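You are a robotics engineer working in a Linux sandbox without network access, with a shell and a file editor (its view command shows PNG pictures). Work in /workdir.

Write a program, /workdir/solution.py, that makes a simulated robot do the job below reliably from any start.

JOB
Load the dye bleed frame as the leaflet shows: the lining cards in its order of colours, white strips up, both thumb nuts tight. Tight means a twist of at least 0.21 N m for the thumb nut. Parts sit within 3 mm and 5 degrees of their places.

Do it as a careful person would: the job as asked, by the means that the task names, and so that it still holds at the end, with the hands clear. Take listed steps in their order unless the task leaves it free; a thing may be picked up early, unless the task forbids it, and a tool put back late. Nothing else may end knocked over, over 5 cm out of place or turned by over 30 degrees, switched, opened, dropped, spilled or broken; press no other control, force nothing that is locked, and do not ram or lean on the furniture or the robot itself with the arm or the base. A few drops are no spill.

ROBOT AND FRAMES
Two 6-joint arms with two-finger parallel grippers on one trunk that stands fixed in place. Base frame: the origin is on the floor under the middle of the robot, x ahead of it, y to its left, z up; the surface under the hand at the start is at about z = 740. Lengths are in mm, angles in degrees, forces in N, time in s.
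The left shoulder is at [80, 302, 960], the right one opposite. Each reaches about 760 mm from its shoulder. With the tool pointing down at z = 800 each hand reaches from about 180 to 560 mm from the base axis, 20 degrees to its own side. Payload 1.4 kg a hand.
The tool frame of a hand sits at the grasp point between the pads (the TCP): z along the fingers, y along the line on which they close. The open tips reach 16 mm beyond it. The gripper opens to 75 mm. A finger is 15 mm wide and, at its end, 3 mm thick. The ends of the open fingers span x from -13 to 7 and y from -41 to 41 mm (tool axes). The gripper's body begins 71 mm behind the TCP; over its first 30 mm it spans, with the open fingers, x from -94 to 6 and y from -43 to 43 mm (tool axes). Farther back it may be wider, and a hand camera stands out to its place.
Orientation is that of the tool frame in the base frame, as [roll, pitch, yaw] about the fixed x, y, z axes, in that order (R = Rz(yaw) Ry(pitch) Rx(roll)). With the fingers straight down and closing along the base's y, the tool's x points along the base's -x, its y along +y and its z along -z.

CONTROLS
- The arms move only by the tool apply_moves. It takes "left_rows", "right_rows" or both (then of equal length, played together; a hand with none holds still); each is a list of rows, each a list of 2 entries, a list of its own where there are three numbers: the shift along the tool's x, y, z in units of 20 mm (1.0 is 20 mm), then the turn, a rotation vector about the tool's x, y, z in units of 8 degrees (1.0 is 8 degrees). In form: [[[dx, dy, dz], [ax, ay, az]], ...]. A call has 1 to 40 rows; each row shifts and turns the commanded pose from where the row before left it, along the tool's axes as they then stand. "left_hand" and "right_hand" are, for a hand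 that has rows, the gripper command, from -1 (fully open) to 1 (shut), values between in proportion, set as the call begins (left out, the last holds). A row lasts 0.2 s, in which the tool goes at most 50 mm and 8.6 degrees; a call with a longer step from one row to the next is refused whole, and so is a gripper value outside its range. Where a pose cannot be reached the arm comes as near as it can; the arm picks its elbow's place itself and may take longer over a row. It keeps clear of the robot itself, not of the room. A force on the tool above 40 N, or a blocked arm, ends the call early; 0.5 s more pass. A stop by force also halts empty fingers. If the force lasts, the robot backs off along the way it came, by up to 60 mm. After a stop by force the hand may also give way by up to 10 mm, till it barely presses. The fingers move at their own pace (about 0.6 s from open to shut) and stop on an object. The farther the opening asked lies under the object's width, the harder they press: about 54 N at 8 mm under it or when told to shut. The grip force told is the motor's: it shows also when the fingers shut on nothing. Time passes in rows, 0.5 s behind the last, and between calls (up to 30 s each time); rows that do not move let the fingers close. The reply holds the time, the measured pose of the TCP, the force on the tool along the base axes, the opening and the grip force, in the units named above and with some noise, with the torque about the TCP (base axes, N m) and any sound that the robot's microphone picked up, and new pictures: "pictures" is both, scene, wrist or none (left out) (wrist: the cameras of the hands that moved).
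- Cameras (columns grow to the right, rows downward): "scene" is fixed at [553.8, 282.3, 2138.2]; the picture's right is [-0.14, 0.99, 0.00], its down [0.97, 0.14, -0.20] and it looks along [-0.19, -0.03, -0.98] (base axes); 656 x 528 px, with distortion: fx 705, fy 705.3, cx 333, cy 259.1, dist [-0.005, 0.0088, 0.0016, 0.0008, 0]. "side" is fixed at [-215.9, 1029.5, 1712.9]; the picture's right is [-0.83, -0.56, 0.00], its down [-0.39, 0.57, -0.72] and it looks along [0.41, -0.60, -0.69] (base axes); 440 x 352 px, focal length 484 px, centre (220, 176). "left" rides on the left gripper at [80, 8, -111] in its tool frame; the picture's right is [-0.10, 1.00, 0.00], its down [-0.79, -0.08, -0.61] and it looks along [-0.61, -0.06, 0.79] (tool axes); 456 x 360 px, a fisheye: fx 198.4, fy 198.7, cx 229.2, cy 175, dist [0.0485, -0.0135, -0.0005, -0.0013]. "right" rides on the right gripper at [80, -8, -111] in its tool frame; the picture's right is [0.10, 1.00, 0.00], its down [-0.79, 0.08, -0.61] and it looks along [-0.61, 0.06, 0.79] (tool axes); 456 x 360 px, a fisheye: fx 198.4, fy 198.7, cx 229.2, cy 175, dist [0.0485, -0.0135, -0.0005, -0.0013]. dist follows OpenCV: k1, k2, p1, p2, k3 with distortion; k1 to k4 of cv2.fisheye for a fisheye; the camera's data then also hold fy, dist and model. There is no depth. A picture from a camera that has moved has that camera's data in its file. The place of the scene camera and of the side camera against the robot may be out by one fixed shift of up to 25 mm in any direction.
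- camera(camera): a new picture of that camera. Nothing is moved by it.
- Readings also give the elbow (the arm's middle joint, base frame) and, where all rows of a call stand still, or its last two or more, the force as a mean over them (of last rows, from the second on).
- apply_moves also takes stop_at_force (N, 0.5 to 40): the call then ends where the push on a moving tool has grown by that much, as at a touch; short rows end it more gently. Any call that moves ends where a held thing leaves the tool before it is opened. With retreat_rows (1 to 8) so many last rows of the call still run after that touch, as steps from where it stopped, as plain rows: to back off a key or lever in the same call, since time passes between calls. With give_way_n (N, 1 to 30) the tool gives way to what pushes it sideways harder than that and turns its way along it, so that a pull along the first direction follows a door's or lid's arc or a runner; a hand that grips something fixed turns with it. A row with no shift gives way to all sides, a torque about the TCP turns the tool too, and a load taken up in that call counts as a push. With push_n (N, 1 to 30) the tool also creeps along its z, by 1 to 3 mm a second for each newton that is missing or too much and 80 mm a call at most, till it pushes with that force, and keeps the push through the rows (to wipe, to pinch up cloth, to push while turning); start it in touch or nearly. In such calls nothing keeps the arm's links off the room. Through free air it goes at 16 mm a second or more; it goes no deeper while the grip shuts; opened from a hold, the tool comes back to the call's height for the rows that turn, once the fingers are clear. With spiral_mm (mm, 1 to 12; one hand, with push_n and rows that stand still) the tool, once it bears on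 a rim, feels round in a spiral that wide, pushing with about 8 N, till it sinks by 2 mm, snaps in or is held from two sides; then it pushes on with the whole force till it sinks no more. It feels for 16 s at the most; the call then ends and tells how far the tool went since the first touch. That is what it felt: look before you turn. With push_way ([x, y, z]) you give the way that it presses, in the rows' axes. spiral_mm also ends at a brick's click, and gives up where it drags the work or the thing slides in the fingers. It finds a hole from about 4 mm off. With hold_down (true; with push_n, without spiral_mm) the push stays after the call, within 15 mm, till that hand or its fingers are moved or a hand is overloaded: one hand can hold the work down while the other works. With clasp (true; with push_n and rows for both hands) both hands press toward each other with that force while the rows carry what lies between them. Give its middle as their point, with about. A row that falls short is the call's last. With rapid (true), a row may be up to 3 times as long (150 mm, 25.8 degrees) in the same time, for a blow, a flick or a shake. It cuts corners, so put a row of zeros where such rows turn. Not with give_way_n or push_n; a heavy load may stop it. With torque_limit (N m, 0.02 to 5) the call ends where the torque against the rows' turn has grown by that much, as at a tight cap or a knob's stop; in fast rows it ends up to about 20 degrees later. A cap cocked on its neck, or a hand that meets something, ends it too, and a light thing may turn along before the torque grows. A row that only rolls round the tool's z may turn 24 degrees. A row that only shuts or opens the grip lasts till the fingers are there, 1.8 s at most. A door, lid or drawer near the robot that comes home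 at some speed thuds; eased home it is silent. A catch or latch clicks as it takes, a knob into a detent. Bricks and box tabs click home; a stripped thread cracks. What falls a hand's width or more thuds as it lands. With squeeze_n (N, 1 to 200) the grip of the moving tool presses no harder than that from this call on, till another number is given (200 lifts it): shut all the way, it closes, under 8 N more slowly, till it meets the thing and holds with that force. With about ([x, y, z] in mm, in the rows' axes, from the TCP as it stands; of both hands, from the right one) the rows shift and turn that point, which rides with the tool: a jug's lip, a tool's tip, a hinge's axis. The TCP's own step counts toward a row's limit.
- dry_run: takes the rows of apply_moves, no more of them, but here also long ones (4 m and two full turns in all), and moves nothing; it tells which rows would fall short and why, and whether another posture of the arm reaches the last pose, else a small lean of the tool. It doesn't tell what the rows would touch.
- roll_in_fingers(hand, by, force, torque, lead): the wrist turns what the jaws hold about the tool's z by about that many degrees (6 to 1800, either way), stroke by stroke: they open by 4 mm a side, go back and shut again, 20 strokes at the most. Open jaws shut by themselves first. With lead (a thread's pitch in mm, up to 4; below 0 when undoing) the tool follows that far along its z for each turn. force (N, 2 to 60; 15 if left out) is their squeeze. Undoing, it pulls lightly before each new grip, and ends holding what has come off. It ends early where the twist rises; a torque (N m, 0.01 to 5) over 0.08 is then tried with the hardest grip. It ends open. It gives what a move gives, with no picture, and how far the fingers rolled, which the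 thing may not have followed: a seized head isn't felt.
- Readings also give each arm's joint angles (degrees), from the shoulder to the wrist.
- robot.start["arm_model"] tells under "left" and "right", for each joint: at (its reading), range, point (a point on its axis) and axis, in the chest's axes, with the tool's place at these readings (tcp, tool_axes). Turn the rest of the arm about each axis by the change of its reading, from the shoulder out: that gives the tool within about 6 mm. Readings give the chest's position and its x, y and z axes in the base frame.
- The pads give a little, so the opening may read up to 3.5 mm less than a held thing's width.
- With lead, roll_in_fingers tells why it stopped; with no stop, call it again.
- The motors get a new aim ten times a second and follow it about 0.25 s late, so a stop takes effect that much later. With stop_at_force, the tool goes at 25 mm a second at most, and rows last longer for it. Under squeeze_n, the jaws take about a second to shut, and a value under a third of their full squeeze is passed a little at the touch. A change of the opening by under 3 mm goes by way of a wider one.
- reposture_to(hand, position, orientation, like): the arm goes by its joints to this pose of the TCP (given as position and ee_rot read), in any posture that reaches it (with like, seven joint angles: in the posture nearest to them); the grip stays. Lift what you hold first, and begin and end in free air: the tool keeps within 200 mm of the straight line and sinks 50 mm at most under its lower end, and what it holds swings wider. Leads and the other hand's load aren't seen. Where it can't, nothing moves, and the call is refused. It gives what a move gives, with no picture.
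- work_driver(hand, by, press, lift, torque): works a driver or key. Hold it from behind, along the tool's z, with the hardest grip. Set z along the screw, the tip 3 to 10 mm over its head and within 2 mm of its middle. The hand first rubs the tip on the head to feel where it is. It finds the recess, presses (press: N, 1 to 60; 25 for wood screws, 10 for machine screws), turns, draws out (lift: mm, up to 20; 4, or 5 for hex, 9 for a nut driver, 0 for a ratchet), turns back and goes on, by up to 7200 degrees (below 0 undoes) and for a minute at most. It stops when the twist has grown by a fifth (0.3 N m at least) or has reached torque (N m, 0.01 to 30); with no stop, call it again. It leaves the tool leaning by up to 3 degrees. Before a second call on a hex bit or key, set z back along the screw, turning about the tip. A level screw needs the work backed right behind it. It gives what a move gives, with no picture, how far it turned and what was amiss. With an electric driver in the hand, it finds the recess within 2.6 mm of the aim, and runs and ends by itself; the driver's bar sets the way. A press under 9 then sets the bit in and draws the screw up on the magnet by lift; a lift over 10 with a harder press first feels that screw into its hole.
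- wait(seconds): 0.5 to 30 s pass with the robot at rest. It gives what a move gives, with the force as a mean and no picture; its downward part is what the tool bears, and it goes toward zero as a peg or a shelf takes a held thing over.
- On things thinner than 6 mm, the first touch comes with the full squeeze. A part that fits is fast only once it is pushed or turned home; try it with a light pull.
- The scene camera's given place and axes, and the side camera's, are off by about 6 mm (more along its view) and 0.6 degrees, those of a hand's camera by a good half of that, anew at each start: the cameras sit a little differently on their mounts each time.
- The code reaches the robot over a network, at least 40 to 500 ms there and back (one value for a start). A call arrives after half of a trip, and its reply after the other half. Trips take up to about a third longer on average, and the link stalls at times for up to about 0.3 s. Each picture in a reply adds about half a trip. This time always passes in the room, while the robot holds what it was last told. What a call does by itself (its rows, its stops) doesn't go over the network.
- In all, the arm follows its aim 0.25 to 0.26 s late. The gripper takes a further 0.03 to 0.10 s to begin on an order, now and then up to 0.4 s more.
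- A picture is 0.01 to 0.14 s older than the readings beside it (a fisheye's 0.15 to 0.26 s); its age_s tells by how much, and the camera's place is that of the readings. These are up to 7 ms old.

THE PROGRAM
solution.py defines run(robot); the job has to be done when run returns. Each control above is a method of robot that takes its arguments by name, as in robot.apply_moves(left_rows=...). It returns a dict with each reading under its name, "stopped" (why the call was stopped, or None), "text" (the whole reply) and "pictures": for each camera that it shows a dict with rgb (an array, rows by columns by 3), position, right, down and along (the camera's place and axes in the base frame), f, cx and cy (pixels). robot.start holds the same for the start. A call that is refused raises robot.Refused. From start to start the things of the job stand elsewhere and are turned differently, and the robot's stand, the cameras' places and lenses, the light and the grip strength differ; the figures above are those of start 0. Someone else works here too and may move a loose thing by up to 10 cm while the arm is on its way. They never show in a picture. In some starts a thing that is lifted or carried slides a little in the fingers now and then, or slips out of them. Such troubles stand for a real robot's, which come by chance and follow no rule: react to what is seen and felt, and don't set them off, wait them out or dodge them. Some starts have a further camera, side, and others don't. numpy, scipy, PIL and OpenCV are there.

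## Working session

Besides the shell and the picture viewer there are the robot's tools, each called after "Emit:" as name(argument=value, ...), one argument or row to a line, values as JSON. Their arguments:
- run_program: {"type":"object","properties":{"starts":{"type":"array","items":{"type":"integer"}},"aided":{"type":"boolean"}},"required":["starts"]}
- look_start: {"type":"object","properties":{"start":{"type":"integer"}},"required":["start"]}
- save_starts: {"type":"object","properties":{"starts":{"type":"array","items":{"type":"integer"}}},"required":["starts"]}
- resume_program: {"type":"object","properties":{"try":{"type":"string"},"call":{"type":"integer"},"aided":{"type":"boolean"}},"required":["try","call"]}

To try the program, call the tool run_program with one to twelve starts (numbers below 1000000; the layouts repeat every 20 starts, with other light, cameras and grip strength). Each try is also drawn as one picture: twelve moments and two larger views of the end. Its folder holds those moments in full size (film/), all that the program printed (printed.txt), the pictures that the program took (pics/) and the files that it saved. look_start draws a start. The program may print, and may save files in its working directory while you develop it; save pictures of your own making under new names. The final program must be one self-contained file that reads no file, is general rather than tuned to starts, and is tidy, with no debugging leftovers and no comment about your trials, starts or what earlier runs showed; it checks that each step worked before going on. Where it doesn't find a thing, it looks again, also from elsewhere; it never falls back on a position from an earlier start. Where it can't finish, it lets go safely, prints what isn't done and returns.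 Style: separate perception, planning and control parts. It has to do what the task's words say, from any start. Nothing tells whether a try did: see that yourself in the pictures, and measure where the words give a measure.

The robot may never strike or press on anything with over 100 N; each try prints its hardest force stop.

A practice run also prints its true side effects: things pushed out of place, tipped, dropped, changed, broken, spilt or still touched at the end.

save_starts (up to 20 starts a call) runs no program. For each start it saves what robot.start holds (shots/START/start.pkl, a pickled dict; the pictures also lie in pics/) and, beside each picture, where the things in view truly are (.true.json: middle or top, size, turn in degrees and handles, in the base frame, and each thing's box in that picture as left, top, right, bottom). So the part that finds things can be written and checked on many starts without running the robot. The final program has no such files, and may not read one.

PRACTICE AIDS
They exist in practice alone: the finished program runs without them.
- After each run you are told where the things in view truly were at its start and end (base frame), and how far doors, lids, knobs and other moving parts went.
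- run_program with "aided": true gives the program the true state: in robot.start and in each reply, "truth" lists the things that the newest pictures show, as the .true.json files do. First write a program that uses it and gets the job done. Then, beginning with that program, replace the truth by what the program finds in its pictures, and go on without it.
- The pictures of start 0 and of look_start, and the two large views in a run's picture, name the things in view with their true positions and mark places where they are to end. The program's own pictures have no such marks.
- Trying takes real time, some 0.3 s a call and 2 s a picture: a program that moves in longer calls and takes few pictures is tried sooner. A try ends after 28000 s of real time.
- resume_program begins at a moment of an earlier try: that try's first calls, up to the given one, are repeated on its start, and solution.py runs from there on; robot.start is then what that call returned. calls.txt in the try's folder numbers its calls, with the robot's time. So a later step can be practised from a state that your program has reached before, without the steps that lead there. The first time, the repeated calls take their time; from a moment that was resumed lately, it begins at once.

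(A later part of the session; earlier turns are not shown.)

View /workdir/tmp/a.png

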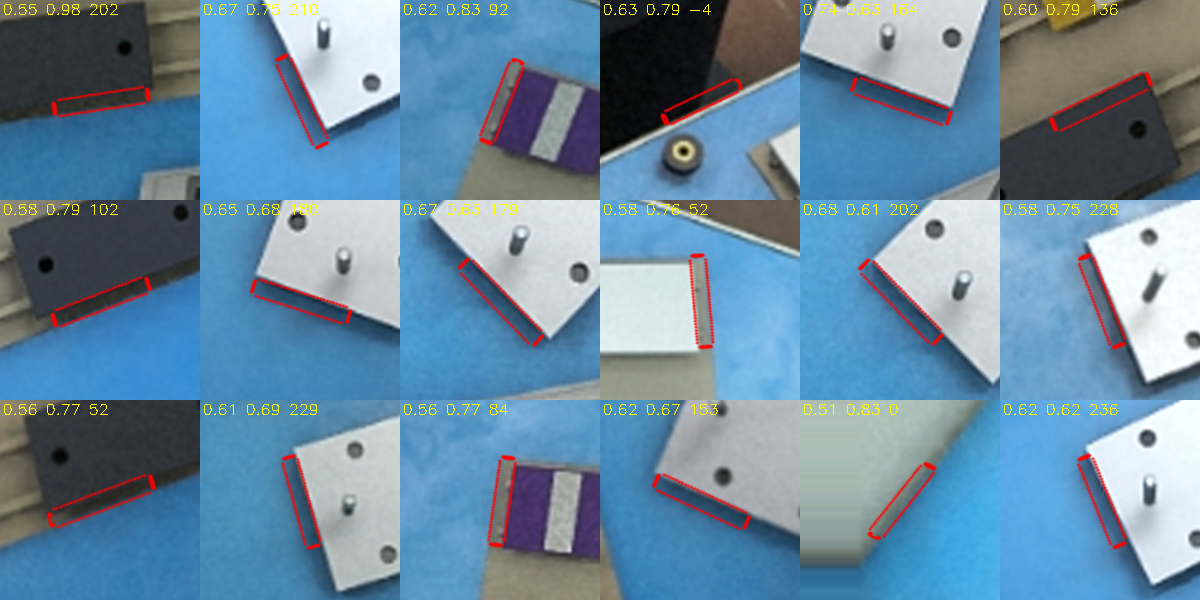

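```bash
cd /workdir && wc -l src/*.py && cat src/10_geometry.py src/20_arm_model.py src/30_solids.py src/35_kit.py
```

```text
    83 src/10_geometry.py
    77 src/20_arm_model.py
   153 src/30_solids.py
    66 src/35_kit.py
   227 src/40_edges.py
   104 src/42_spotting.py
    81 src/45_calibration.py
   336 src/47_world.py
   360 src/50_planning.py
   198 src/60_control.py
    90 src/65_insertion.py
   344 src/70_job.py
  2119 total
import copy
import functools
import itertools

import cv2
import numpy as np
from scipy.optimize import least_squares, linprog
from scipy.spatial.transform import Rotation

# ======================================================================================
# Geometry. A pose is a 4 x 4 matrix; lengths are in mm and angles in degrees.
# ======================================================================================

BENCH = 740.0
ORIGIN, UP = np.zeros(3), np.array([0.0, 0.0, 1.0])
inv = np.linalg.inv
norm = np.linalg.norm


def shift(x=0.0, y=0.0, z=0.0):
    pose = np.eye(4)
    pose[:3, 3] = x, y, z
    return pose


def turn(x=0.0, y=0.0, z=0.0):
    """The turn by a rotation vector."""
    pose = np.eye(4)
    pose[:3, :3] = cv2.Rodrigues(np.radians([x, y, z]))[0]
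    return pose


def motion(step, pivot=ORIGIN):
    """The pose for six numbers: the shift of the pivot and a rotation vector."""
    return shift(*(pivot + step[:3])) @ turn(*step[3:]) @ shift(*-pivot)


def as_step(pose, pivot=ORIGIN):
    return np.r_[apply(pose, pivot) - pivot, Rotation.from_matrix(pose[:3, :3]).as_rotvec(degrees=True)]


def lying(x, y, yaw=0.0, height=0.0):
    """The pose of a level thing at some height over the bench."""
    return shift(x, y, BENCH + height) @ turn(z=yaw)


def apply(pose, points):
    return np.asarray(points, float) @ pose[:3, :3].T + pose[:3, 3]


def yaw_of(pose):
    return np.degrees(np.arctan2(pose[1, 0], pose[0, 0]))


def tilt_of(pose):
    return np.degrees(np.arccos(np.clip(pose[2, 2], -1, 1)))


def height_of(pose):
    return pose[2, 3] - BENCH


def levelled(pose, height=None):
    return lying(pose[0, 3], pose[1, 3], yaw_of(pose), height_of(pose) if height is None else height)


def wrap(angle, period=360.0):
    return (angle + period / 2) % period - period / 2


def span(radius, step=1.0):
    return step * np.arange(-(radius // step), radius // step + 1)


def unit(vector):
    return vector / (norm(vector, axis=-1, keepdims=True) + 1e-12)


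def pointing(yaw=0.0, lean=0.0, side=0.0):
    """Fingers down, leant about their closing line away from the hand's camera, and tilted sideways."""
    return turn(z=yaw) @ turn(x=side) @ turn(y=-lean) @ np.diag([-1.0, 1.0, -1.0, 1.0])


# ======================================================================================
# The robot's build. The right arm is the mirror image of the left one.
# ======================================================================================

MIRROR = np.diag([1.0, -1.0, 1.0, 1.0])
JOINT_LOW = np.array([-148.0, -88.0, 2.0, -88.0, 2.0, -118.0])
JOINT_HIGH = np.array([173.0, 118.0, 175.0, 88.0, 178.0, 118.0])
SHOULDER = np.array([60.0, 300.0, 960.0])
SHOULDER_OFFSET, UPPER_ARM, FOREARM, FOREARM_BEND, WRIST_LINK = 20.0, 264.0, 252.24, 13.76, 74.0
WRIST_IN_TOOL = np.array([-44.0, 0.0, -166.3])
HAND_AXES = turn(y=90)
FULL_OPENING = 75.0

# A finger's outline as its camera sees it: x, distance outside the pad, z (tool axes).
FINGER_OUTLINE = np.array([[8.86, 19.85, -49.0], [8.49, 6.32, -15.58], [7.48, 2.15, 12.81],
                           [6.67, -0.46, 12.98], [-4.8, -0.39, 13.37], [-21.52, -0.28, -7.0],
                           [-42.71, 1.36, -30.0]])
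FINGER_ROOT = np.array([[-70.0, 2.0, -50.0], [-40.0, 0.0, -75.0], [9.0, 25.0, -75.0]])


def mirrored(side, pose):
    return pose if side == "left" else MIRROR @ pose @ MIRROR


def camera_mount(side):
    """The hand camera's nominal pose in the tool frame."""
    mount = shift(80.5, 7.9, -111.5) @ turn(-28.44, -31.39, 91.77)
    return mount if side == "left" else MIRROR @ mount @ np.diag([-1.0, 1.0, 1.0, 1.0])


def forward(side, joints):
    """The tool's pose for six joint angles."""
    pan, lift, elbow, pitch, swing, roll = joints
    pose = (shift(*SHOULDER) @ turn(z=-pan) @ shift(x=SHOULDER_OFFSET) @ turn(y=lift)
            @ shift(z=UPPER_ARM) @ turn(y=elbow - FOREARM_BEND) @ shift(z=FOREARM)
            @ turn(y=pitch + FOREARM_BEND - 90) @ shift(x=WRIST_LINK) @ turn(z=swing - 90)
            @ turn(x=-roll) @ HAND_AXES @ shift(*-WRIST_IN_TOOL))
    return mirrored(side, pose)


def inverse(side, pose):
    """The joint angles for a tool pose; beyond reach, those of the stretched arm."""
    pose = mirrored(side, pose)
    wrist = apply(pose, WRIST_IN_TOOL) - SHOULDER
    azimuth = np.degrees(np.arctan2(wrist[1], wrist[0]))
    in_plane = turn(z=-azimuth) @ pose
    along = in_plane[:3, 2]
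    swing = np.degrees(np.arcsin(np.clip(along[1], -1, 1)))
    dip = np.arctan2(-along[2], along[0])
    rest = turn(z=-swing) @ turn(y=-np.degrees(dip)) @ in_plane @ HAND_AXES.T
    roll = -np.degrees(np.arctan2(rest[2, 1], rest[1, 1]))
    out = np.hypot(wrist[0], wrist[1]) - SHOULDER_OFFSET - WRIST_LINK * np.cos(dip)
    up = wrist[2] + WRIST_LINK * np.sin(dip)
    bend = np.arccos(np.clip((out ** 2 + up ** 2 - UPPER_ARM ** 2 - FOREARM ** 2)
                             / (2 * UPPER_ARM * FOREARM), -1, 1))
    lift = np.degrees(np.arctan2(out, up)
                      - np.arctan2(FOREARM * np.sin(bend), UPPER_ARM + FOREARM * np.cos(bend)))
    elbow = np.degrees(bend) + FOREARM_BEND
    return np.array([-azimuth, lift, elbow, np.degrees(dip) - lift - elbow + 90, swing + 90, roll])


def joint_margin(joints):
    """How far the arm is from its joints' stops and from being stretched out (degrees)."""
    stretch = (joints[2] - FOREARM_BEND - 14.0) / 2
    return min(stretch, np.min(joints - JOINT_LOW), np.min(JOINT_HIGH - joints))


def joint_effects(side, joints, point):
    """Shift of a point that rides with the tool, and the tool's turn, per degree of each joint."""
    pose = forward(side, joints)
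    columns = []
    for step in 0.01 * np.eye(6):
        change = forward(side, joints + step) @ inv(pose)
        columns.append(np.r_[apply(change, point) - point, as_step(change)[3:]] / 0.01)
    return np.array(columns).T


# ======================================================================================
# Solids, of which the things of the kit are modelled. An outline is a list of rows
# (point, direction, tone); seen from the eye, the solid lies to the left of the direction,
# and the tone tells whether it is lighter (1) or darker (-1) than what is beside it.
# ======================================================================================

EDGE_SPACING = 2.0


def line(start, end, tone, trim=1.5):
    length = norm(end - start)
    along = np.linspace(trim, length - trim, max(2, int(length / EDGE_SPACING)))[:, None]
    direction = (end - start) / length
    return np.hstack([start + along * direction, np.tile(np.r_[direction, tone], (len(along), 1))])


def circle(x, y, z, radius, tone):
    angle = np.linspace(0, 2 * np.pi, max(18, int(2 * np.pi * radius / EDGE_SPACING)), endpoint=False)
    cos, sin, one = np.cos(angle), np.sin(angle), np.ones_like(angle)
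    return np.column_stack([x + radius * cos, y + radius * sin, z * one, -sin, cos, 0 * one, tone * one])


def reversed_outline(outline):
    return outline * [1, 1, 1, -1, -1, -1, 1]


NO_OUTLINE = np.zeros((0, 7))


class Block:
    """A box, of which the "top" rim, the "silhouette" or "all" of these edges are traced."""

    def __init__(self, length, width, bottom, top, x=0.0, y=0.0, traced="top", tone=0, tint=None):
        self.low = np.array([x - length / 2, y - width / 2, bottom])
        self.high = np.array([x + length / 2, y + width / 2, top])
        self.top, self.traced, self.tone, self.tint = top, traced, tone, tint
        self.reach = np.hypot(abs(x) + length / 2, abs(y) + width / 2)
        self.planes = np.vstack([np.c_[np.eye(3), self.high], np.c_[-np.eye(3), -self.low]])

    def covers(self, points):
        return np.all((points[..., :2] >= self.low[:2]) & (points[..., :2] <= self.high[:2]), axis=-1)

    def corners(self):
        return np.array(list(itertools.product(*zip(self.low, self.high))))

    def outline(self, eye):
        if not self.traced:
            return NO_OUTLINE
        (x0, y0, z0), (x1, y1, z1) = self.low, self.high
        rim = np.array([[x1, y0, z1], [x1, y1, z1], [x0, y1, z1], [x0, y0, z1]])
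        facing = [eye[0] > x1, eye[1] > y1, eye[0] < x0, eye[1] < y0]
        drop = (z1 - z0) * UP
        edges = []
        for start, end, side_shows in zip(rim, np.roll(rim, -1, axis=0), facing):
            side_shows = side_shows and z1 > z0
            if not side_shows or self.traced != "silhouette":
                edges.append(line(start, end, 0 if side_shows else self.tone))
            if side_shows and self.traced != "top":
                edges.append(line(start - drop, end - drop, self.tone))
        return np.vstack(edges)


class Mark:
    """A circle on a face: the mouth of a hole or the rim of a bush."""

    planes = None

    def __init__(self, radius, top, x=0.0, y=0.0, tone=-1, tint=None):
        self.radius, self.top, self.centre = radius, top, np.array([x, y])
        self.tone, self.tint, self.reach = tone, tint, np.hypot(x, y) + radius

    def covers(self, points):
        return norm(points[..., :2] - self.centre, axis=-1) <= self.radius

    def corners(self):
        return circle(*self.centre, self.top, self.radius, 0)[:, :3]

    def outline(self, eye):
        return circle(*self.centre, self.top, self.radius, self.tone)


class Patch(Mark):
    """A round area that is only known by its tint."""

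    def outline(self, eye):
        return NO_OUTLINE


class Rod(Mark):
    """An upright cylinder. Its "sides" and its rims at "top" and "bottom" can be traced."""

    def __init__(self, radius, bottom, top, x=0.0, y=0.0, traced=("sides",), tone=0, tint=None, chamfer=0.0):
        super().__init__(radius, top, x, y, tone, tint)
        self.bottom, self.traced, self.chamfer = bottom, traced, chamfer
        angle = np.radians(np.arange(0, 360, 30))
        normals = np.c_[np.cos(angle), np.sin(angle)]
        self.planes = np.vstack([np.c_[normals, 0 * angle, normals @ self.centre + radius * np.cos(np.pi / 12)],
                                 [0, 0, 1, top - chamfer], [0, 0, -1, -bottom - chamfer]])

    def corners(self):
        rim = super().corners()
        return np.vstack([rim, rim - (self.top - self.bottom) * UP])

    def outline(self, eye):
        edges = [NO_OUTLINE]
        to_eye = eye[:2] - self.centre
        distance = max(norm(to_eye), self.radius + 1e-3)
        low, high = self.bottom + self.chamfer, self.top - self.chamfer
        if "sides" in self.traced:
            inward = self.radius / distance
            across = np.array([-to_eye[1], to_eye[0]]) * np.sqrt(1 - inward ** 2)
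            for sign, start, end in ((1, low, high), (-1, high, low)):
                foot = self.centre + (to_eye * inward + sign * across) * inward
                edges.append(line(np.r_[foot, start], np.r_[foot, end], self.tone))
        for name, z in (("top", high), ("bottom", low)):
            if name in self.traced:
                rim = circle(*self.centre, z, self.radius, self.tone)
                near = (rim[:, :2] - self.centre) @ to_eye > self.radius ** 2
                if name == "top":
                    rim[near, 6] = 0
                    edges.append(rim[~near] if self.chamfer else rim)
                else:
                    edges.append(rim[near])
        return np.vstack(edges)


class Roller(Block):
    """A chamfered cylinder on its side, along x or, `crosswise`, along y."""

    def __init__(self, radius, length, chamfer, crosswise=False, tint=None):
        super().__init__(*np.roll([length, 2 * radius], crosswise), 0, 2 * radius, tint=tint)
        self.rod = Rod(radius, 0, length, chamfer=chamfer)
        self.ends = [circle(0, 0, z, radius - chamfer, 0) for z in (0, length)]
        self.laid = turn(z=90 * crosswise) @ shift(-length / 2, 0, radius) @ turn(y=90)
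        self.planes = (self.rod.planes * [1, 1, 1, -1]) @ inv(self.laid) * [1, 1, 1, -1]

    def outline(self, eye):
        outline = np.vstack([self.rod.outline(apply(inv(self.laid), eye))] + self.ends)
        return np.c_[apply(self.laid, outline[:, :3]), outline[:, 3:6] @ self.laid[:3, :3].T, outline[:, 6]]


def hides(solid, eye, points, margin):
    """Which points the solid, grown by the margin, hides from the eye (all in its frame)."""
    if solid.planes is None:
        return np.zeros(len(points), bool)
    normals, limits = solid.planes[:, :3], solid.planes[:, 3] + margin
    rate = (points - eye) @ normals.T
    crossing = (limits - normals @ eye) / np.where(np.abs(rate) < 1e-9, 1e-9, rate)
    enter = np.where(rate <= -1e-9, crossing, 0.0).max(axis=1)
    leave = np.where(rate > -1e-9, crossing, 1.0).min(axis=1)
    return enter < np.minimum(leave, 1.0)


# ======================================================================================
# The kit. A part's frame lies in the middle of its underside, x along its length.
# Bevelled parts are modelled as small as they look.
# ======================================================================================


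class Kind:
    """A kind of thing: its solids, the height of its upper face, its width, and the turn after
    which it looks the same (0 for round things)."""

    def __init__(self, name, solids, face, width, period=180):
        self.name, self.solids, self.face, self.width, self.period = name, solids, face, width, period
        self.is_round = period == 0


HOLES = [(27.0, 35.0), (27.0, -35.0), (-27.0, 35.0), (-27.0, -35.0)]
STUDS = [(43.0, 0.0), (-43.0, 0.0)]
DECK, HOLE_FLOOR, PIN_TOP, STUD_TOP, TRAY_FLOOR, RAIL_TOP = 18.0, 4.0, 64.0, 86.0, 4.0, 12.0

MOUTHS = [Mark(5.4, DECK, *hole) for hole in HOLES]
SHANKS = [Rod(4, DECK, STUD_TOP, *stud) for stud in STUDS]
BASE = Kind("base", [Block(129.6, 95.7, 0, DECK, tint="filled")] + MOUTHS + SHANKS
            + [Block(14, 70, 0, DECK - 1, end, traced=None, tint="plain") for end in (-52, 52)], DECK, 96)
PIN = Kind("pin", [Rod(5, 0, 60, traced=("sides", "top", "bottom"), chamfer=1.5)], 60, 10, 0)
FALLEN_PIN = Kind("fallen pin", [Roller(5, 60, 1.5, tint="steel")]
                  + [Patch(3.5, 0, end, tint="not steel") for end in (-38, 38)], 5, 10)
PIN_BY_ENDS = Kind("fallen pin (by its ends)", [Roller(5, 60, 1.5, crosswise=True)], 5, 60)
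PLATE = Kind("plate", [Block(75, 57, 0, 6, traced="silhouette", tint="pale")], 6, 58)
CARDS = {colour: Kind(colour + " card", [Block(74.7, 56.7, 0, 3, traced="silhouette", tint=colour),
                                         Block(18.1, 53.7, 3, 3, tone=1, tint="plain")], 3, 57)
         for colour in ("red", "green", "yellow", "purple")}
TOP_PLATE = Kind("top plate", [Block(116, 56, 0, 8, traced="all", tone=-1, tint="dark")]
                 + [Mark(4.7, 8, *stud, tone=0) for stud in STUDS], 8, 56)
WASHER = Kind("washer", [Rod(12, 0, 3, traced=("top", "bottom"), tint="yellow"), Mark(4.5, 3, tone=0)], 3, 24, 0)
NUT = Kind("thumb nut", [Rod(14, 5, 16, traced=("sides", "top", "bottom"), tone=-1, tint="dark"),
                         Rod(9, 0, 5, traced=(), tone=-1), Mark(6.9, 16, tone=1, tint="bright"), Mark(4.3, 16)],
           16, 28, 0)
LAYERS = [*CARDS.values(), TOP_PLATE, PLATE]

TRAY_ROWS = (-100.0, 0.0, 100.0)
RAILS = [row + side for row in TRAY_ROWS for side in (-16.0, 16.0)]
RAIL = Kind("rail", [Block(20, 5.6, 0, RAIL_TOP - TRAY_FLOOR)], RAIL_TOP - TRAY_FLOOR, 5.6)
TRAY = Kind("tray", [Block(210, 270, 0, TRAY_FLOOR, tint="filled")]
            + [Block(189, 5.6, TRAY_FLOOR, RAIL_TOP, 0, rail) for rail in RAILS], TRAY_FLOOR, 210)
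PIN_SOCKETS = [(x, 21.5) for x in (-66.0, -22.0, 22.0, 66.0)]
WASHER_STANDS = [(-30.0, -25.0), (30.0, -25.0)]
PIN_TRAY = Kind("pin tray", [Block(228, 83, 0, TRAY_FLOOR, tint="filled"), Block(168, 26, TRAY_FLOOR, 18, 0, 21.5)]
                + [Block(14, 26, TRAY_FLOOR, RAIL_TOP, *stand, traced=None, tint="yellow") for stand in WASHER_STANDS],
                TRAY_FLOOR, 83, 360)
LEAFLET_HEIGHT, LEAFLET_SLOPE, LEAFLET_ROW = 303.0, 60.0, 88.0
LEAFLET = Kind("leaflet", [Block(LEAFLET_HEIGHT, 425, -20, 0)], 0, 425, 360)

FIXTURES = {TRAY: 2, PIN_TRAY: 1, BASE: 1}
PARTS = {**dict.fromkeys(LAYERS, 1), PLATE: 5, NUT: 2, WASHER: 2, FALLEN_PIN: 4}
KIT = {**FIXTURES, **PARTS}


def is_same_part(kind, other):
    return kind is other or {kind, other} <= {PIN, FALLEN_PIN, PIN_BY_ENDS}


def stood_up(held):
    """The pose of a fallen pin in the tool frame as that of a pin whose top is the gripped end."""
    return held @ turn(z=180 * (inv(held)[0, 3] < 0)) @ FALLEN_PIN.solids[0].laid
```

```bash
cd /workdir && cat src/40_edges.py src/42_spotting.py src/45_calibration.py
```

```text
# ======================================================================================
# Perception: pictures, and the fitting of outlines to their edges.
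# ======================================================================================

EDGE_NOISE = 0.45
FAINTEST_EDGE = 0.03
LEAST_SUPPORT = 0.55


class View:
    """A picture with its camera's pose. `blind` marks the pixels that are to be ignored, `dark`
    those in which anything shows lighter than its background."""

    def __init__(self, picture, pose, blind=None):
        self.picture, self.pose = picture, pose
        self.rgb = picture["rgb"]
        self.light = cv2.GaussianBlur((self.rgb.astype(np.float32) / 255) ** 2.2, (0, 0), 0.6)
        self.dark = np.zeros(self.rgb.shape[:2], bool)
        self.blind = self.dark if blind is None else blind

    def tints(self):
        return tint_shares(self)

    def project(self, points):
        return project(self.picture, apply(inv(self.pose), points))

    def shows(self, pixels):
        rows, columns = self.blind.shape
        u, v = np.moveaxis(np.round(pixels).astype(int), -1, 0)
        inside = (u >= 3) & (u < columns - 3) & (v >= 3) & (v < rows - 3)
        return inside & ~self.blind[np.clip(v, 0, rows - 1), np.clip(u, 0, columns - 1)]

    def covered(self, shapes):
        """The pixels that some (solids, pose) pairs cover."""
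        mask = np.zeros(self.blind.shape, np.uint8)
        for solids, pose in shapes:
            for solid in solids:
                pixels = self.project(apply(pose, solid.corners()))
                cv2.fillConvexPoly(mask, cv2.convexHull(np.round(pixels).astype(np.int32)), 1)
        return mask > 0

    def without(self, shapes):
        """The same view, blind to what the shapes hide."""
        view = copy.copy(self)
        view.blind = self.blind | self.covered(shapes)
        return view

    def against(self, holes):
        """The same view, knowing of some dark holes and blind to their rims."""
        view = copy.copy(self)
        view.dark = self.covered(holes)
        view.blind = self.blind | (cv2.dilate(view.dark.astype(np.uint8), np.ones((5, 5), np.uint8)) > view.dark)
        return view

    def within(self, corners):
        """The same view, blind to what lies outside the convex hull of some points."""
        view, mask = copy.copy(self), np.zeros(self.blind.shape, np.uint8)
        cv2.fillConvexPoly(mask, cv2.convexHull(np.round(self.project(corners)).astype(np.int32)), 1)
        view.blind = self.blind | (cv2.dilate(mask, np.ones((7, 7), np.uint8)) == 0)
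        return view

    def contrast(self, pixels, normals, offsets, tones):
        """The change of light across edges, sampled along their normals at the given offsets."""
        across = np.r_[offsets - 0.5, offsets + 0.5]
        values = sample(self.light, pixels[:, None] + across[None, :, None] * normals[:, None])
        inner, outer = np.split(values, 2, axis=1)
        size = norm(inner - outer, axis=2)
        right_way = (inner - outer).sum(axis=2) * tones[:, None] >= 0
        return size * right_way, np.sqrt((inner + outer).mean(axis=2).clip(0) + 0.04)

    def edges(self, pixels, normals, tones, radius):
        """Where edges lie along each normal, and how strong they are (0 where there is none)."""
        offsets, (u, v) = np.arange(-radius - 0.5, radius + 0.51, 0.25), np.round(pixels).astype(int).T
        tones = np.where(self.dark[v, u], 1, tones)
        size, level = self.contrast(pixels, normals, offsets, tones)
        before, here, after = size[:, :-4], size[:, 2:-2], size[:, 4:]
        peak = (here >= size[:, 1:-3]) & (here > size[:, 3:-1]) & (before > 0) & (after > 0)
        refined = 0.25 * (after - before) / np.maximum(2 * here - before - after, 1e-6)
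        strength = here / level[:, 2:-2]
        return offsets[2:-2] + refined.clip(-0.3, 0.3), strength * (peak & (strength > FAINTEST_EDGE))


def camera_pose(picture):
    return np.vstack([np.column_stack([picture[name] for name in ("right", "down", "along", "position")]), [0, 0, 0, 1]])


def project(picture, points):
    """Pixels of points that are given in the camera's axes."""
    x, y, z = np.moveaxis(points, -1, 0)
    k = picture.get("dist", np.zeros(5))
    if picture.get("model") == "fisheye":
        radius = np.hypot(x, y) + 1e-9
        angle = np.minimum(np.arctan2(radius, z), 1.4)
        scale = angle * np.polyval([k[3], k[2], k[1], k[0], 1.0], angle ** 2) / radius
        x, y = x * scale, y * scale
    else:
        x, y = x / np.maximum(z, 1.0), y / np.maximum(z, 1.0)
        square = np.minimum(x * x + y * y, 2.0)
        scale = np.polyval([k[4], k[1], k[0], 1.0], square)
        x, y = (x * scale + 2 * k[2] * x * y + k[3] * (square + 2 * x * x),
                y * scale + k[2] * (square + 2 * y * y) + 2 * k[3] * x * y)
    return np.stack([picture["f"] * x + picture["cx"], picture.get("fy", picture["f"]) * y + picture["cy"]], -1)


def sample(image, pixels, interpolation=cv2.INTER_CUBIC):
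    return cv2.remap(image, pixels.astype(np.float32), None, interpolation, borderMode=cv2.BORDER_REPLICATE)


def hand_mask(picture, mount, opening):
    """The pixels of a hand camera's picture that show the hand itself, or nothing."""
    mask = np.zeros(picture["rgb"].shape[:2], np.uint8)
    finger = np.vstack([FINGER_OUTLINE, FINGER_ROOT]) + [0, opening / 2, 0]
    for sign in (1, -1):
        corners = project(picture, apply(inv(mount), finger * [1, sign, 1]))
        cv2.fillPoly(mask, [np.round(corners).astype(np.int32)], 1)
    mask[int(project(picture, apply(inv(mount), [0, 0, -52]))[1]):] = 1
    rows, columns = np.indices(mask.shape)
    mask[np.hypot(columns - picture["cx"], rows - picture["cy"]) > 1.1 * picture["f"]] = 1
    return cv2.dilate(mask, np.ones((7, 7), np.uint8)) > 0


def visible_outline(view, solids, pose, others=()):
    """The outline of the solids without what they, other (solids, pose) pairs or the hand hide."""
    eye = apply(inv(pose), view.pose[:3, 3])
    outline = np.vstack([solid.outline(eye) for solid in solids])
    outline = outline[view.shows(view.project(apply(pose, outline[:, :3])))]
    for group, place, margin in [(solids, pose, -0.3)] + [(*other, 1.2) for other in others]:
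        into = inv(place) @ pose
        points, viewer = apply(into, outline[:, :3]), apply(into, eye)
        hidden = np.zeros(len(outline), bool)
        for solid in group:
            hidden |= hides(solid, viewer, points, margin)
        outline = outline[~hidden]
    return outline


def in_picture(view, outline, pose):
    """Pixels of an outline, and the normals that point out of the solid."""
    pixels = view.project(apply(pose, outline[:, :3]))
    along = unit(view.project(apply(pose, outline[:, :3] + 0.1 * outline[:, 3:6])) - pixels)
    return pixels, np.c_[-along[:, 1], along[:, 0]]


def search(view, solids, pose, ranges, others=(), pivot=ORIGIN):
    """The pose, among all combinations of six ranges of steps, whose outline meets most edges."""
    outline = visible_outline(view, solids, pose, others)
    if len(outline) < 6:
        return pose
    outline = outline[::1 + len(outline) // 150]
    _, normals = in_picture(view, outline, pose)
    smooth = cv2.GaussianBlur(np.sqrt(view.light), (0, 0), 0.9)
    slopes = [cv2.Sobel(smooth, cv2.CV_32F, *order, scale=1 / 8) for order in ((1, 0), (0, 1))]
    shifts = np.array(list(itertools.product(*ranges[:3])), float)
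    best_score, best = -np.inf, pose
    for turns in itertools.product(*ranges[3:]):
        turned = motion(np.r_[ORIGIN, turns], pivot)
        pixels = view.project(apply(pose, apply(turned, outline[:, :3])[None] + shifts[:, None]))
        du, dv = (sample(slope, pixels, cv2.INTER_LINEAR) for slope in slopes)
        across = du * normals[:, :1] + dv * normals[:, 1:]
        along = du * normals[:, 1:] - dv * normals[:, :1]
        size = norm(across, axis=2) * (across.sum(axis=2) * outline[:, 6] <= 0)
        size = (size - norm(along, axis=2)).clip(0)
        scores = (size / (size + 0.04) * view.shows(pixels)).mean(axis=1)
        if scores.max() > best_score:
            best_score, best = scores.max(), pose @ shift(*shifts[scores.argmax()]) @ turned
    return best


class Fit:
    """A fitted pose, the share of the outline that has an edge, the evidence that speaks for it
    (clear edges less missing ones), and the edges' information."""

    def __init__(self, pose, support=0.0, evidence=0.0, information=None):
        self.pose, self.support, self.evidence, self.information = pose, support, evidence, information


def fit(view, solids, pose, spread, others=(), expected=None, radii=(3.0, 2.0, 1.25, 1.25), pivot=ORIGIN):
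    """Moves the outline onto the picture's edges; `spread` ties its six freedoms to `expected`."""
    expected = pose if expected is None else expected
    stiffness = np.diag(1 / np.square(np.asarray(spread, float)))
    for radius in radii:
        outline = visible_outline(view, solids, pose, others)
        if len(outline) < 6:
            return Fit(pose)
        pixels, normals = in_picture(view, outline, pose)
        effects = np.column_stack([
            ((view.project(apply(pose @ motion(step, pivot), outline[:, :3])) - pixels) * normals).sum(axis=1)
            for step in 0.01 * np.eye(6)]) / 0.01
        offsets, strengths = view.edges(pixels, normals, outline[:, 6], radius)
        strayed, change, rows = as_step(inv(expected) @ pose, pivot), np.zeros(6), np.arange(len(outline))
        for scale in radius * np.array([0.7, 0.5, 0.35, 0.35]):
            misses = offsets - (effects @ change)[:, None]
            chosen = (np.sqrt(strengths) * np.exp(-(misses / radius) ** 2)).argmax(axis=1)
            miss, strength = misses[rows, chosen], strengths[rows, chosen]
            weights = strength / (strength + 0.04) / (1 + (miss / scale) ** 2) ** 2 / EDGE_NOISE ** 2
            information = effects.T @ (weights[:, None] * effects)
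            change = np.linalg.solve(information + stiffness,
                                     effects.T @ (weights * offsets[rows, chosen]) - stiffness @ strayed)
        pose = pose @ motion(change, pivot)
    met, clarity = (strength > 0) & (np.abs(miss) < 0.7), strength / (strength + 0.04) * np.exp(-(miss / 0.8) ** 2)
    return Fit(pose, met.mean(), np.sum(clarity - 0.3), information)


class Fingers:
    """The outline of both fingers at some opening."""

    planes = None

    def __init__(self, opening):
        corners = FINGER_OUTLINE + [0, opening / 2, 0]
        one = np.vstack([line(start, end, -1, trim=0.8) for start, end in zip(corners[:-1], corners[1:])])
        self.edges = np.vstack([one, reversed_outline(one * [1, -1, 1, 1, -1, 1, 1])])

    def outline(self, eye):
        return self.edges


def measure_mount(picture, side, opening):
    """The hand camera's true pose in the tool frame, from where it sees the fingers."""
    view, fingers = View(picture, np.eye(4)), [Fingers(opening)]
    nominal = inv(camera_mount(side))
    start = search(view, fingers, nominal, [span(9), span(9), span(5, 5), [0], [0], [0]])
    found = fit(view, fingers, start, [4, 4, 4, 0.3, 0.3, 0.3], expected=nominal, radii=(5, 4, 3, 2, 1.25, 1.25))
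    return inv(found.pose), found.support


# ======================================================================================
# Perception: spotting things by their colours, in a picture redrawn as seen from above.
# ======================================================================================

# Each tint as log(red / green), log(blue / green) and log(brightness / the bench's).
PALETTE = [("bench", -0.75, 0.28, 0.0), ("bench", -0.42, 0.20, 0.2), ("bench", -0.85, 0.30, -0.4),
           ("tan", 0.02, -0.16, 0.25), ("tan", 0.04, -0.20, -0.1), ("tan", 0.05, -0.22, -0.4), ("tan", 0.28, -0.17, -0.4),
           ("pale", -0.03, -0.03, 0.45), ("pale", -0.06, 0.01, 0.0),
           ("dark", -0.05, 0.03, -0.8), ("dark", -0.45, 0.22, -0.8),
           ("yellow", 0.15, -0.58, 0.0), ("yellow", 0.12, -0.45, -0.5), ("yellow", 0.02, -0.33, 0.5),
           ("red", 0.62, 0.02, -0.55), ("green", -0.52, -0.36, -0.55), ("purple", 0.24, 0.48, -0.75)]
TINTS = sorted({entry[0] for entry in PALETTE})
MIXTURES = {"filled": set(TINTS) - {"bench"}, "plain": {"pale", "tan"}, "bright": {"pale", "tan", "yellow"},
            "steel": {"pale", "dark"}, "not steel": set(TINTS) - {"pale", "dark"}}
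SHADING = {"pale": 0.6, "dark": -0.6}


def tint_shares(view):
    """For each tint and mixture, a one in the pixels whose colour is nearest to it, and as "shade"
    the logarithm of the brightness."""
    red, green, blue = np.moveaxis(cv2.GaussianBlur(view.rgb.astype(np.float32), (0, 0), 0.6) + 4, -1, 0)
    colour = np.log(np.dstack([red / green, blue / green, 0.3 * red + 0.59 * green + 0.11 * blue]))
    bench = colour[(blue > 1.5 * red) & (green > 1.2 * red) & (blue > 70)]
    _, cast, brightness = np.median(bench, axis=0) - PALETTE[0][1:] if len(bench) > 500 else (0, 0, np.log(140))
    colour -= np.float32([0, np.clip(cast, -0.06, 0.06), brightness])
    nearest = np.argmin([norm((colour - entry[1:]) * [1, 1, 0.4], axis=2) for entry in PALETTE], axis=0)
    labels = np.array([TINTS.index(entry[0]) for entry in PALETTE])[nearest]
    shares = {tint: (labels == index).astype(np.float32) for index, tint in enumerate(TINTS)}
    mixtures = {name: sum(shares[tint] for tint in tints) for name, tints in MIXTURES.items()}
    return dict(shares, **mixtures, shade=colour[..., 2])


class Chart:
    """A view's tints on a square grid that lies in the x-y plane of a pose."""

    def __init__(self, view, pose, half_size, cell):
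        self.view, self.cell = view, cell
        self.points = apply(pose, grid(*half_size, cell))
        self.pixels = view.project(self.points)
        self.seen = view.shows(self.pixels)

    def share(self, tint):
        return sample(self.view.tints[tint], self.pixels, cv2.INTER_LINEAR) * self.seen

    def bench_outline(self):
        """The corners of the convex hull of what shows of the bench."""
        bare = cv2.morphologyEx((self.share("bench") > 0.5).astype(np.uint8), cv2.MORPH_OPEN, np.ones((7, 7)))
        return cv2.convexHull(self.points[bare > 0, :2].astype(np.float32))[:, 0]


def grid(half_x, half_y, cell):
    x, y = span(half_x, cell), span(half_y, cell)
    return np.dstack(np.meshgrid(x, y, indexing="ij") + (np.zeros((len(x), len(y))),))


def depth_within(corners, points):
    """How far points lie inside a convex outline."""
    along = unit(np.roll(corners, -1, axis=0) - corners)
    inward = np.c_[-along[:, 1], along[:, 0]]
    return (points[..., :2] @ inward.T - (corners * inward).sum(axis=1)).min(axis=-1)


def stencils(solids, yaw, cell):
    """Weights for the mean over each tint of a thing, and for the mean over a band around it."""
    radius = max(solid.reach for solid in solids) + 5 * cell + 4
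    points = apply(turn(z=-yaw), grid(radius, radius, cell))
    painted = np.full(points.shape[:2], "", object)
    for solid in solids:
        if solid.tint:
            painted[solid.covers(points)] = solid.tint
    distance = cv2.distanceTransform((painted == "").astype(np.uint8), cv2.DIST_L2, 3) * cell
    areas = {tint: painted == tint for tint in set(painted.ravel()) - {""}}
    areas["around"] = (distance > 1.5 * cell) & (distance < 3 * cell + 4)
    return {name: (area / area.sum()).astype(np.float32) for name, area in areas.items()}


def spot(view, kind, centre, half_size, cell, count=1, allowed=None):
    """The best matches of a kind of thing that lies at the height of `centre`: (score, pose)."""
    chart, body = Chart(view, shift(*centre[:2], centre[2] + kind.face), half_size, cell), kind.solids[0]
    shares = {solid.tint: chart.share(solid.tint) for solid in kind.solids if solid.tint}
    shade = chart.share("shade").clip(-1.0, 0.6)
    best, best_yaw = np.zeros(shade.shape), np.zeros(shade.shape)
    for yaw in [0.0] if kind.is_round else np.arange(0.0, kind.period, 4.0):
        weights = stencils(kind.solids, yaw, cell)
        around = weights.pop("around")
        score = mean_by(shares[body.tint] + SHADING.get(body.tint, 0.0) * shade, weights.pop(body.tint) - around)
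        for tint, inside in weights.items():
            score *= 0.3 + 0.7 * np.sqrt(mean_by(shares[tint], inside).clip(0))
        best_yaw[score > best] = yaw
        best = np.maximum(best, score)
    if allowed is not None:
        best *= allowed(chart.points)
    found = []
    for _ in range(count):
        at = np.unravel_index(best.argmax(), best.shape)
        found.append((best[at], lying(*chart.points[at][:2], best_yaw[at], centre[2] - BENCH)))
        best[norm(chart.points - chart.points[at], axis=2) < max(0.9 * kind.width, body.reach)] = 0
    return found


def mean_by(image, weights):
    return cv2.filter2D(image, -1, weights, borderType=cv2.BORDER_CONSTANT)


# ======================================================================================
# Perception: the arm's own errors, from things of known shape that lie still on the bench.
# ======================================================================================

JOINT_PLAY = np.array([0.2, 0.1, 0.1, 0.15, 0.25, 0.15])


class Calibration:
    """By how much an arm's joint readings are off, and where its camera truly sits."""

    def __init__(self, side):
        self.side, self.done = side, False
        self.offsets, self.mount = np.zeros(6), camera_mount(side)
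        self.mount_steps, self.sightings = [], []

    def tool(self, joints):
        return forward(self.side, joints + self.offsets)

    def joints(self, pose):
        return inverse(self.side, pose) - self.offsets

    def finger_mount(self):
        step = np.median(self.mount_steps, axis=0) if self.mount_steps else np.zeros(6)
        return camera_mount(self.side) @ motion(step)

    def see_fingers(self, picture, opening):
        mount, support = measure_mount(picture, self.side, opening)
        if support > LEAST_SUPPORT:
            self.mount_steps.append(as_step(inv(camera_mount(self.side)) @ mount))
        if not self.sightings:
            self.mount = self.finger_mount()

    def add(self, thing, joints, view, found):
        """Notes a fit of a thing, weighted by its edges and by the play of the joints."""
        effects = joint_effects(self.side, joints + self.offsets, found.pose[:3, 3])
        effects = np.kron(np.eye(2), found.pose[:3, :3].T) @ effects * JOINT_PLAY
        covariance = (inv(found.information + 1e-3 * np.eye(6)) + effects @ effects.T
                      + np.diag([0.3, 0.3, 0.4, 0.1, 0.1, 0.1]) ** 2)
        self.sightings.append((thing, joints, inv(view.pose) @ found.pose, np.linalg.cholesky(inv(covariance)).T))

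    def solve(self, expected, doubt):
        """Updates the errors, given the things' rough poses; gives their poses and each look's misfit."""
        spread = np.r_[[1.5] * 6, 0.25, 0.25, 0.3, 0.15, 0.15, 0.15, [doubt, doubt, doubt / 5] * len(expected)]
        by_fingers = self.finger_mount()

        def unpack(x):
            poses = {thing: pose @ shift(*step[:2]) @ turn(z=step[2])
                     for (thing, pose), step in zip(expected.items(), x[12:].reshape(-1, 3))}
            return x[:6], turn(*x[9:12]) @ by_fingers @ shift(*x[6:9]), poses

        def misfits(x):
            offsets, mount, poses = unpack(x)
            return np.concatenate([x / spread] + [
                weight @ as_step(inv(forward(self.side, joints + offsets) @ mount @ seen) @ poses[thing])
                for thing, joints, seen, weight in self.sightings])

        result = least_squares(misfits, np.zeros(len(spread)), loss="soft_l1", f_scale=2.0, x_scale=spread, max_nfev=60)
        self.offsets, self.mount, poses = unpack(result.x)
        return poses, norm(result.fun[len(spread):].reshape(-1, 6), axis=1)

    def refine(self, expected, doubt):
        """Solves for the errors without the looks that disagree; gives the poses of the things seen."""
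        while True:
            poses, misfits = self.solve({thing: expected[thing] for thing, *_ in self.sightings}, doubt)
            if misfits.max() < 8 or len(misfits) < 3:
                return poses
            del self.sightings[misfits.argmax()]


def camera_error(view, seen, known):
    """The change of a fixed camera's pose that takes things from where it saw them to where they are."""
    before, after = (np.vstack([apply(poses[thing], thing.kind.solids[0].corners()) for thing in known])
                     for poses in (seen, known))

    def misfits(step):
        pixels = project(view.picture, apply(inv(view.pose @ motion(step)), after))
        return np.r_[(pixels - view.project(before)).ravel() / 2, step / [15, 15, 15, 0.6, 0.6, 0.6]]

    return motion(least_squares(misfits, np.zeros(6), loss="soft_l1").x)
```

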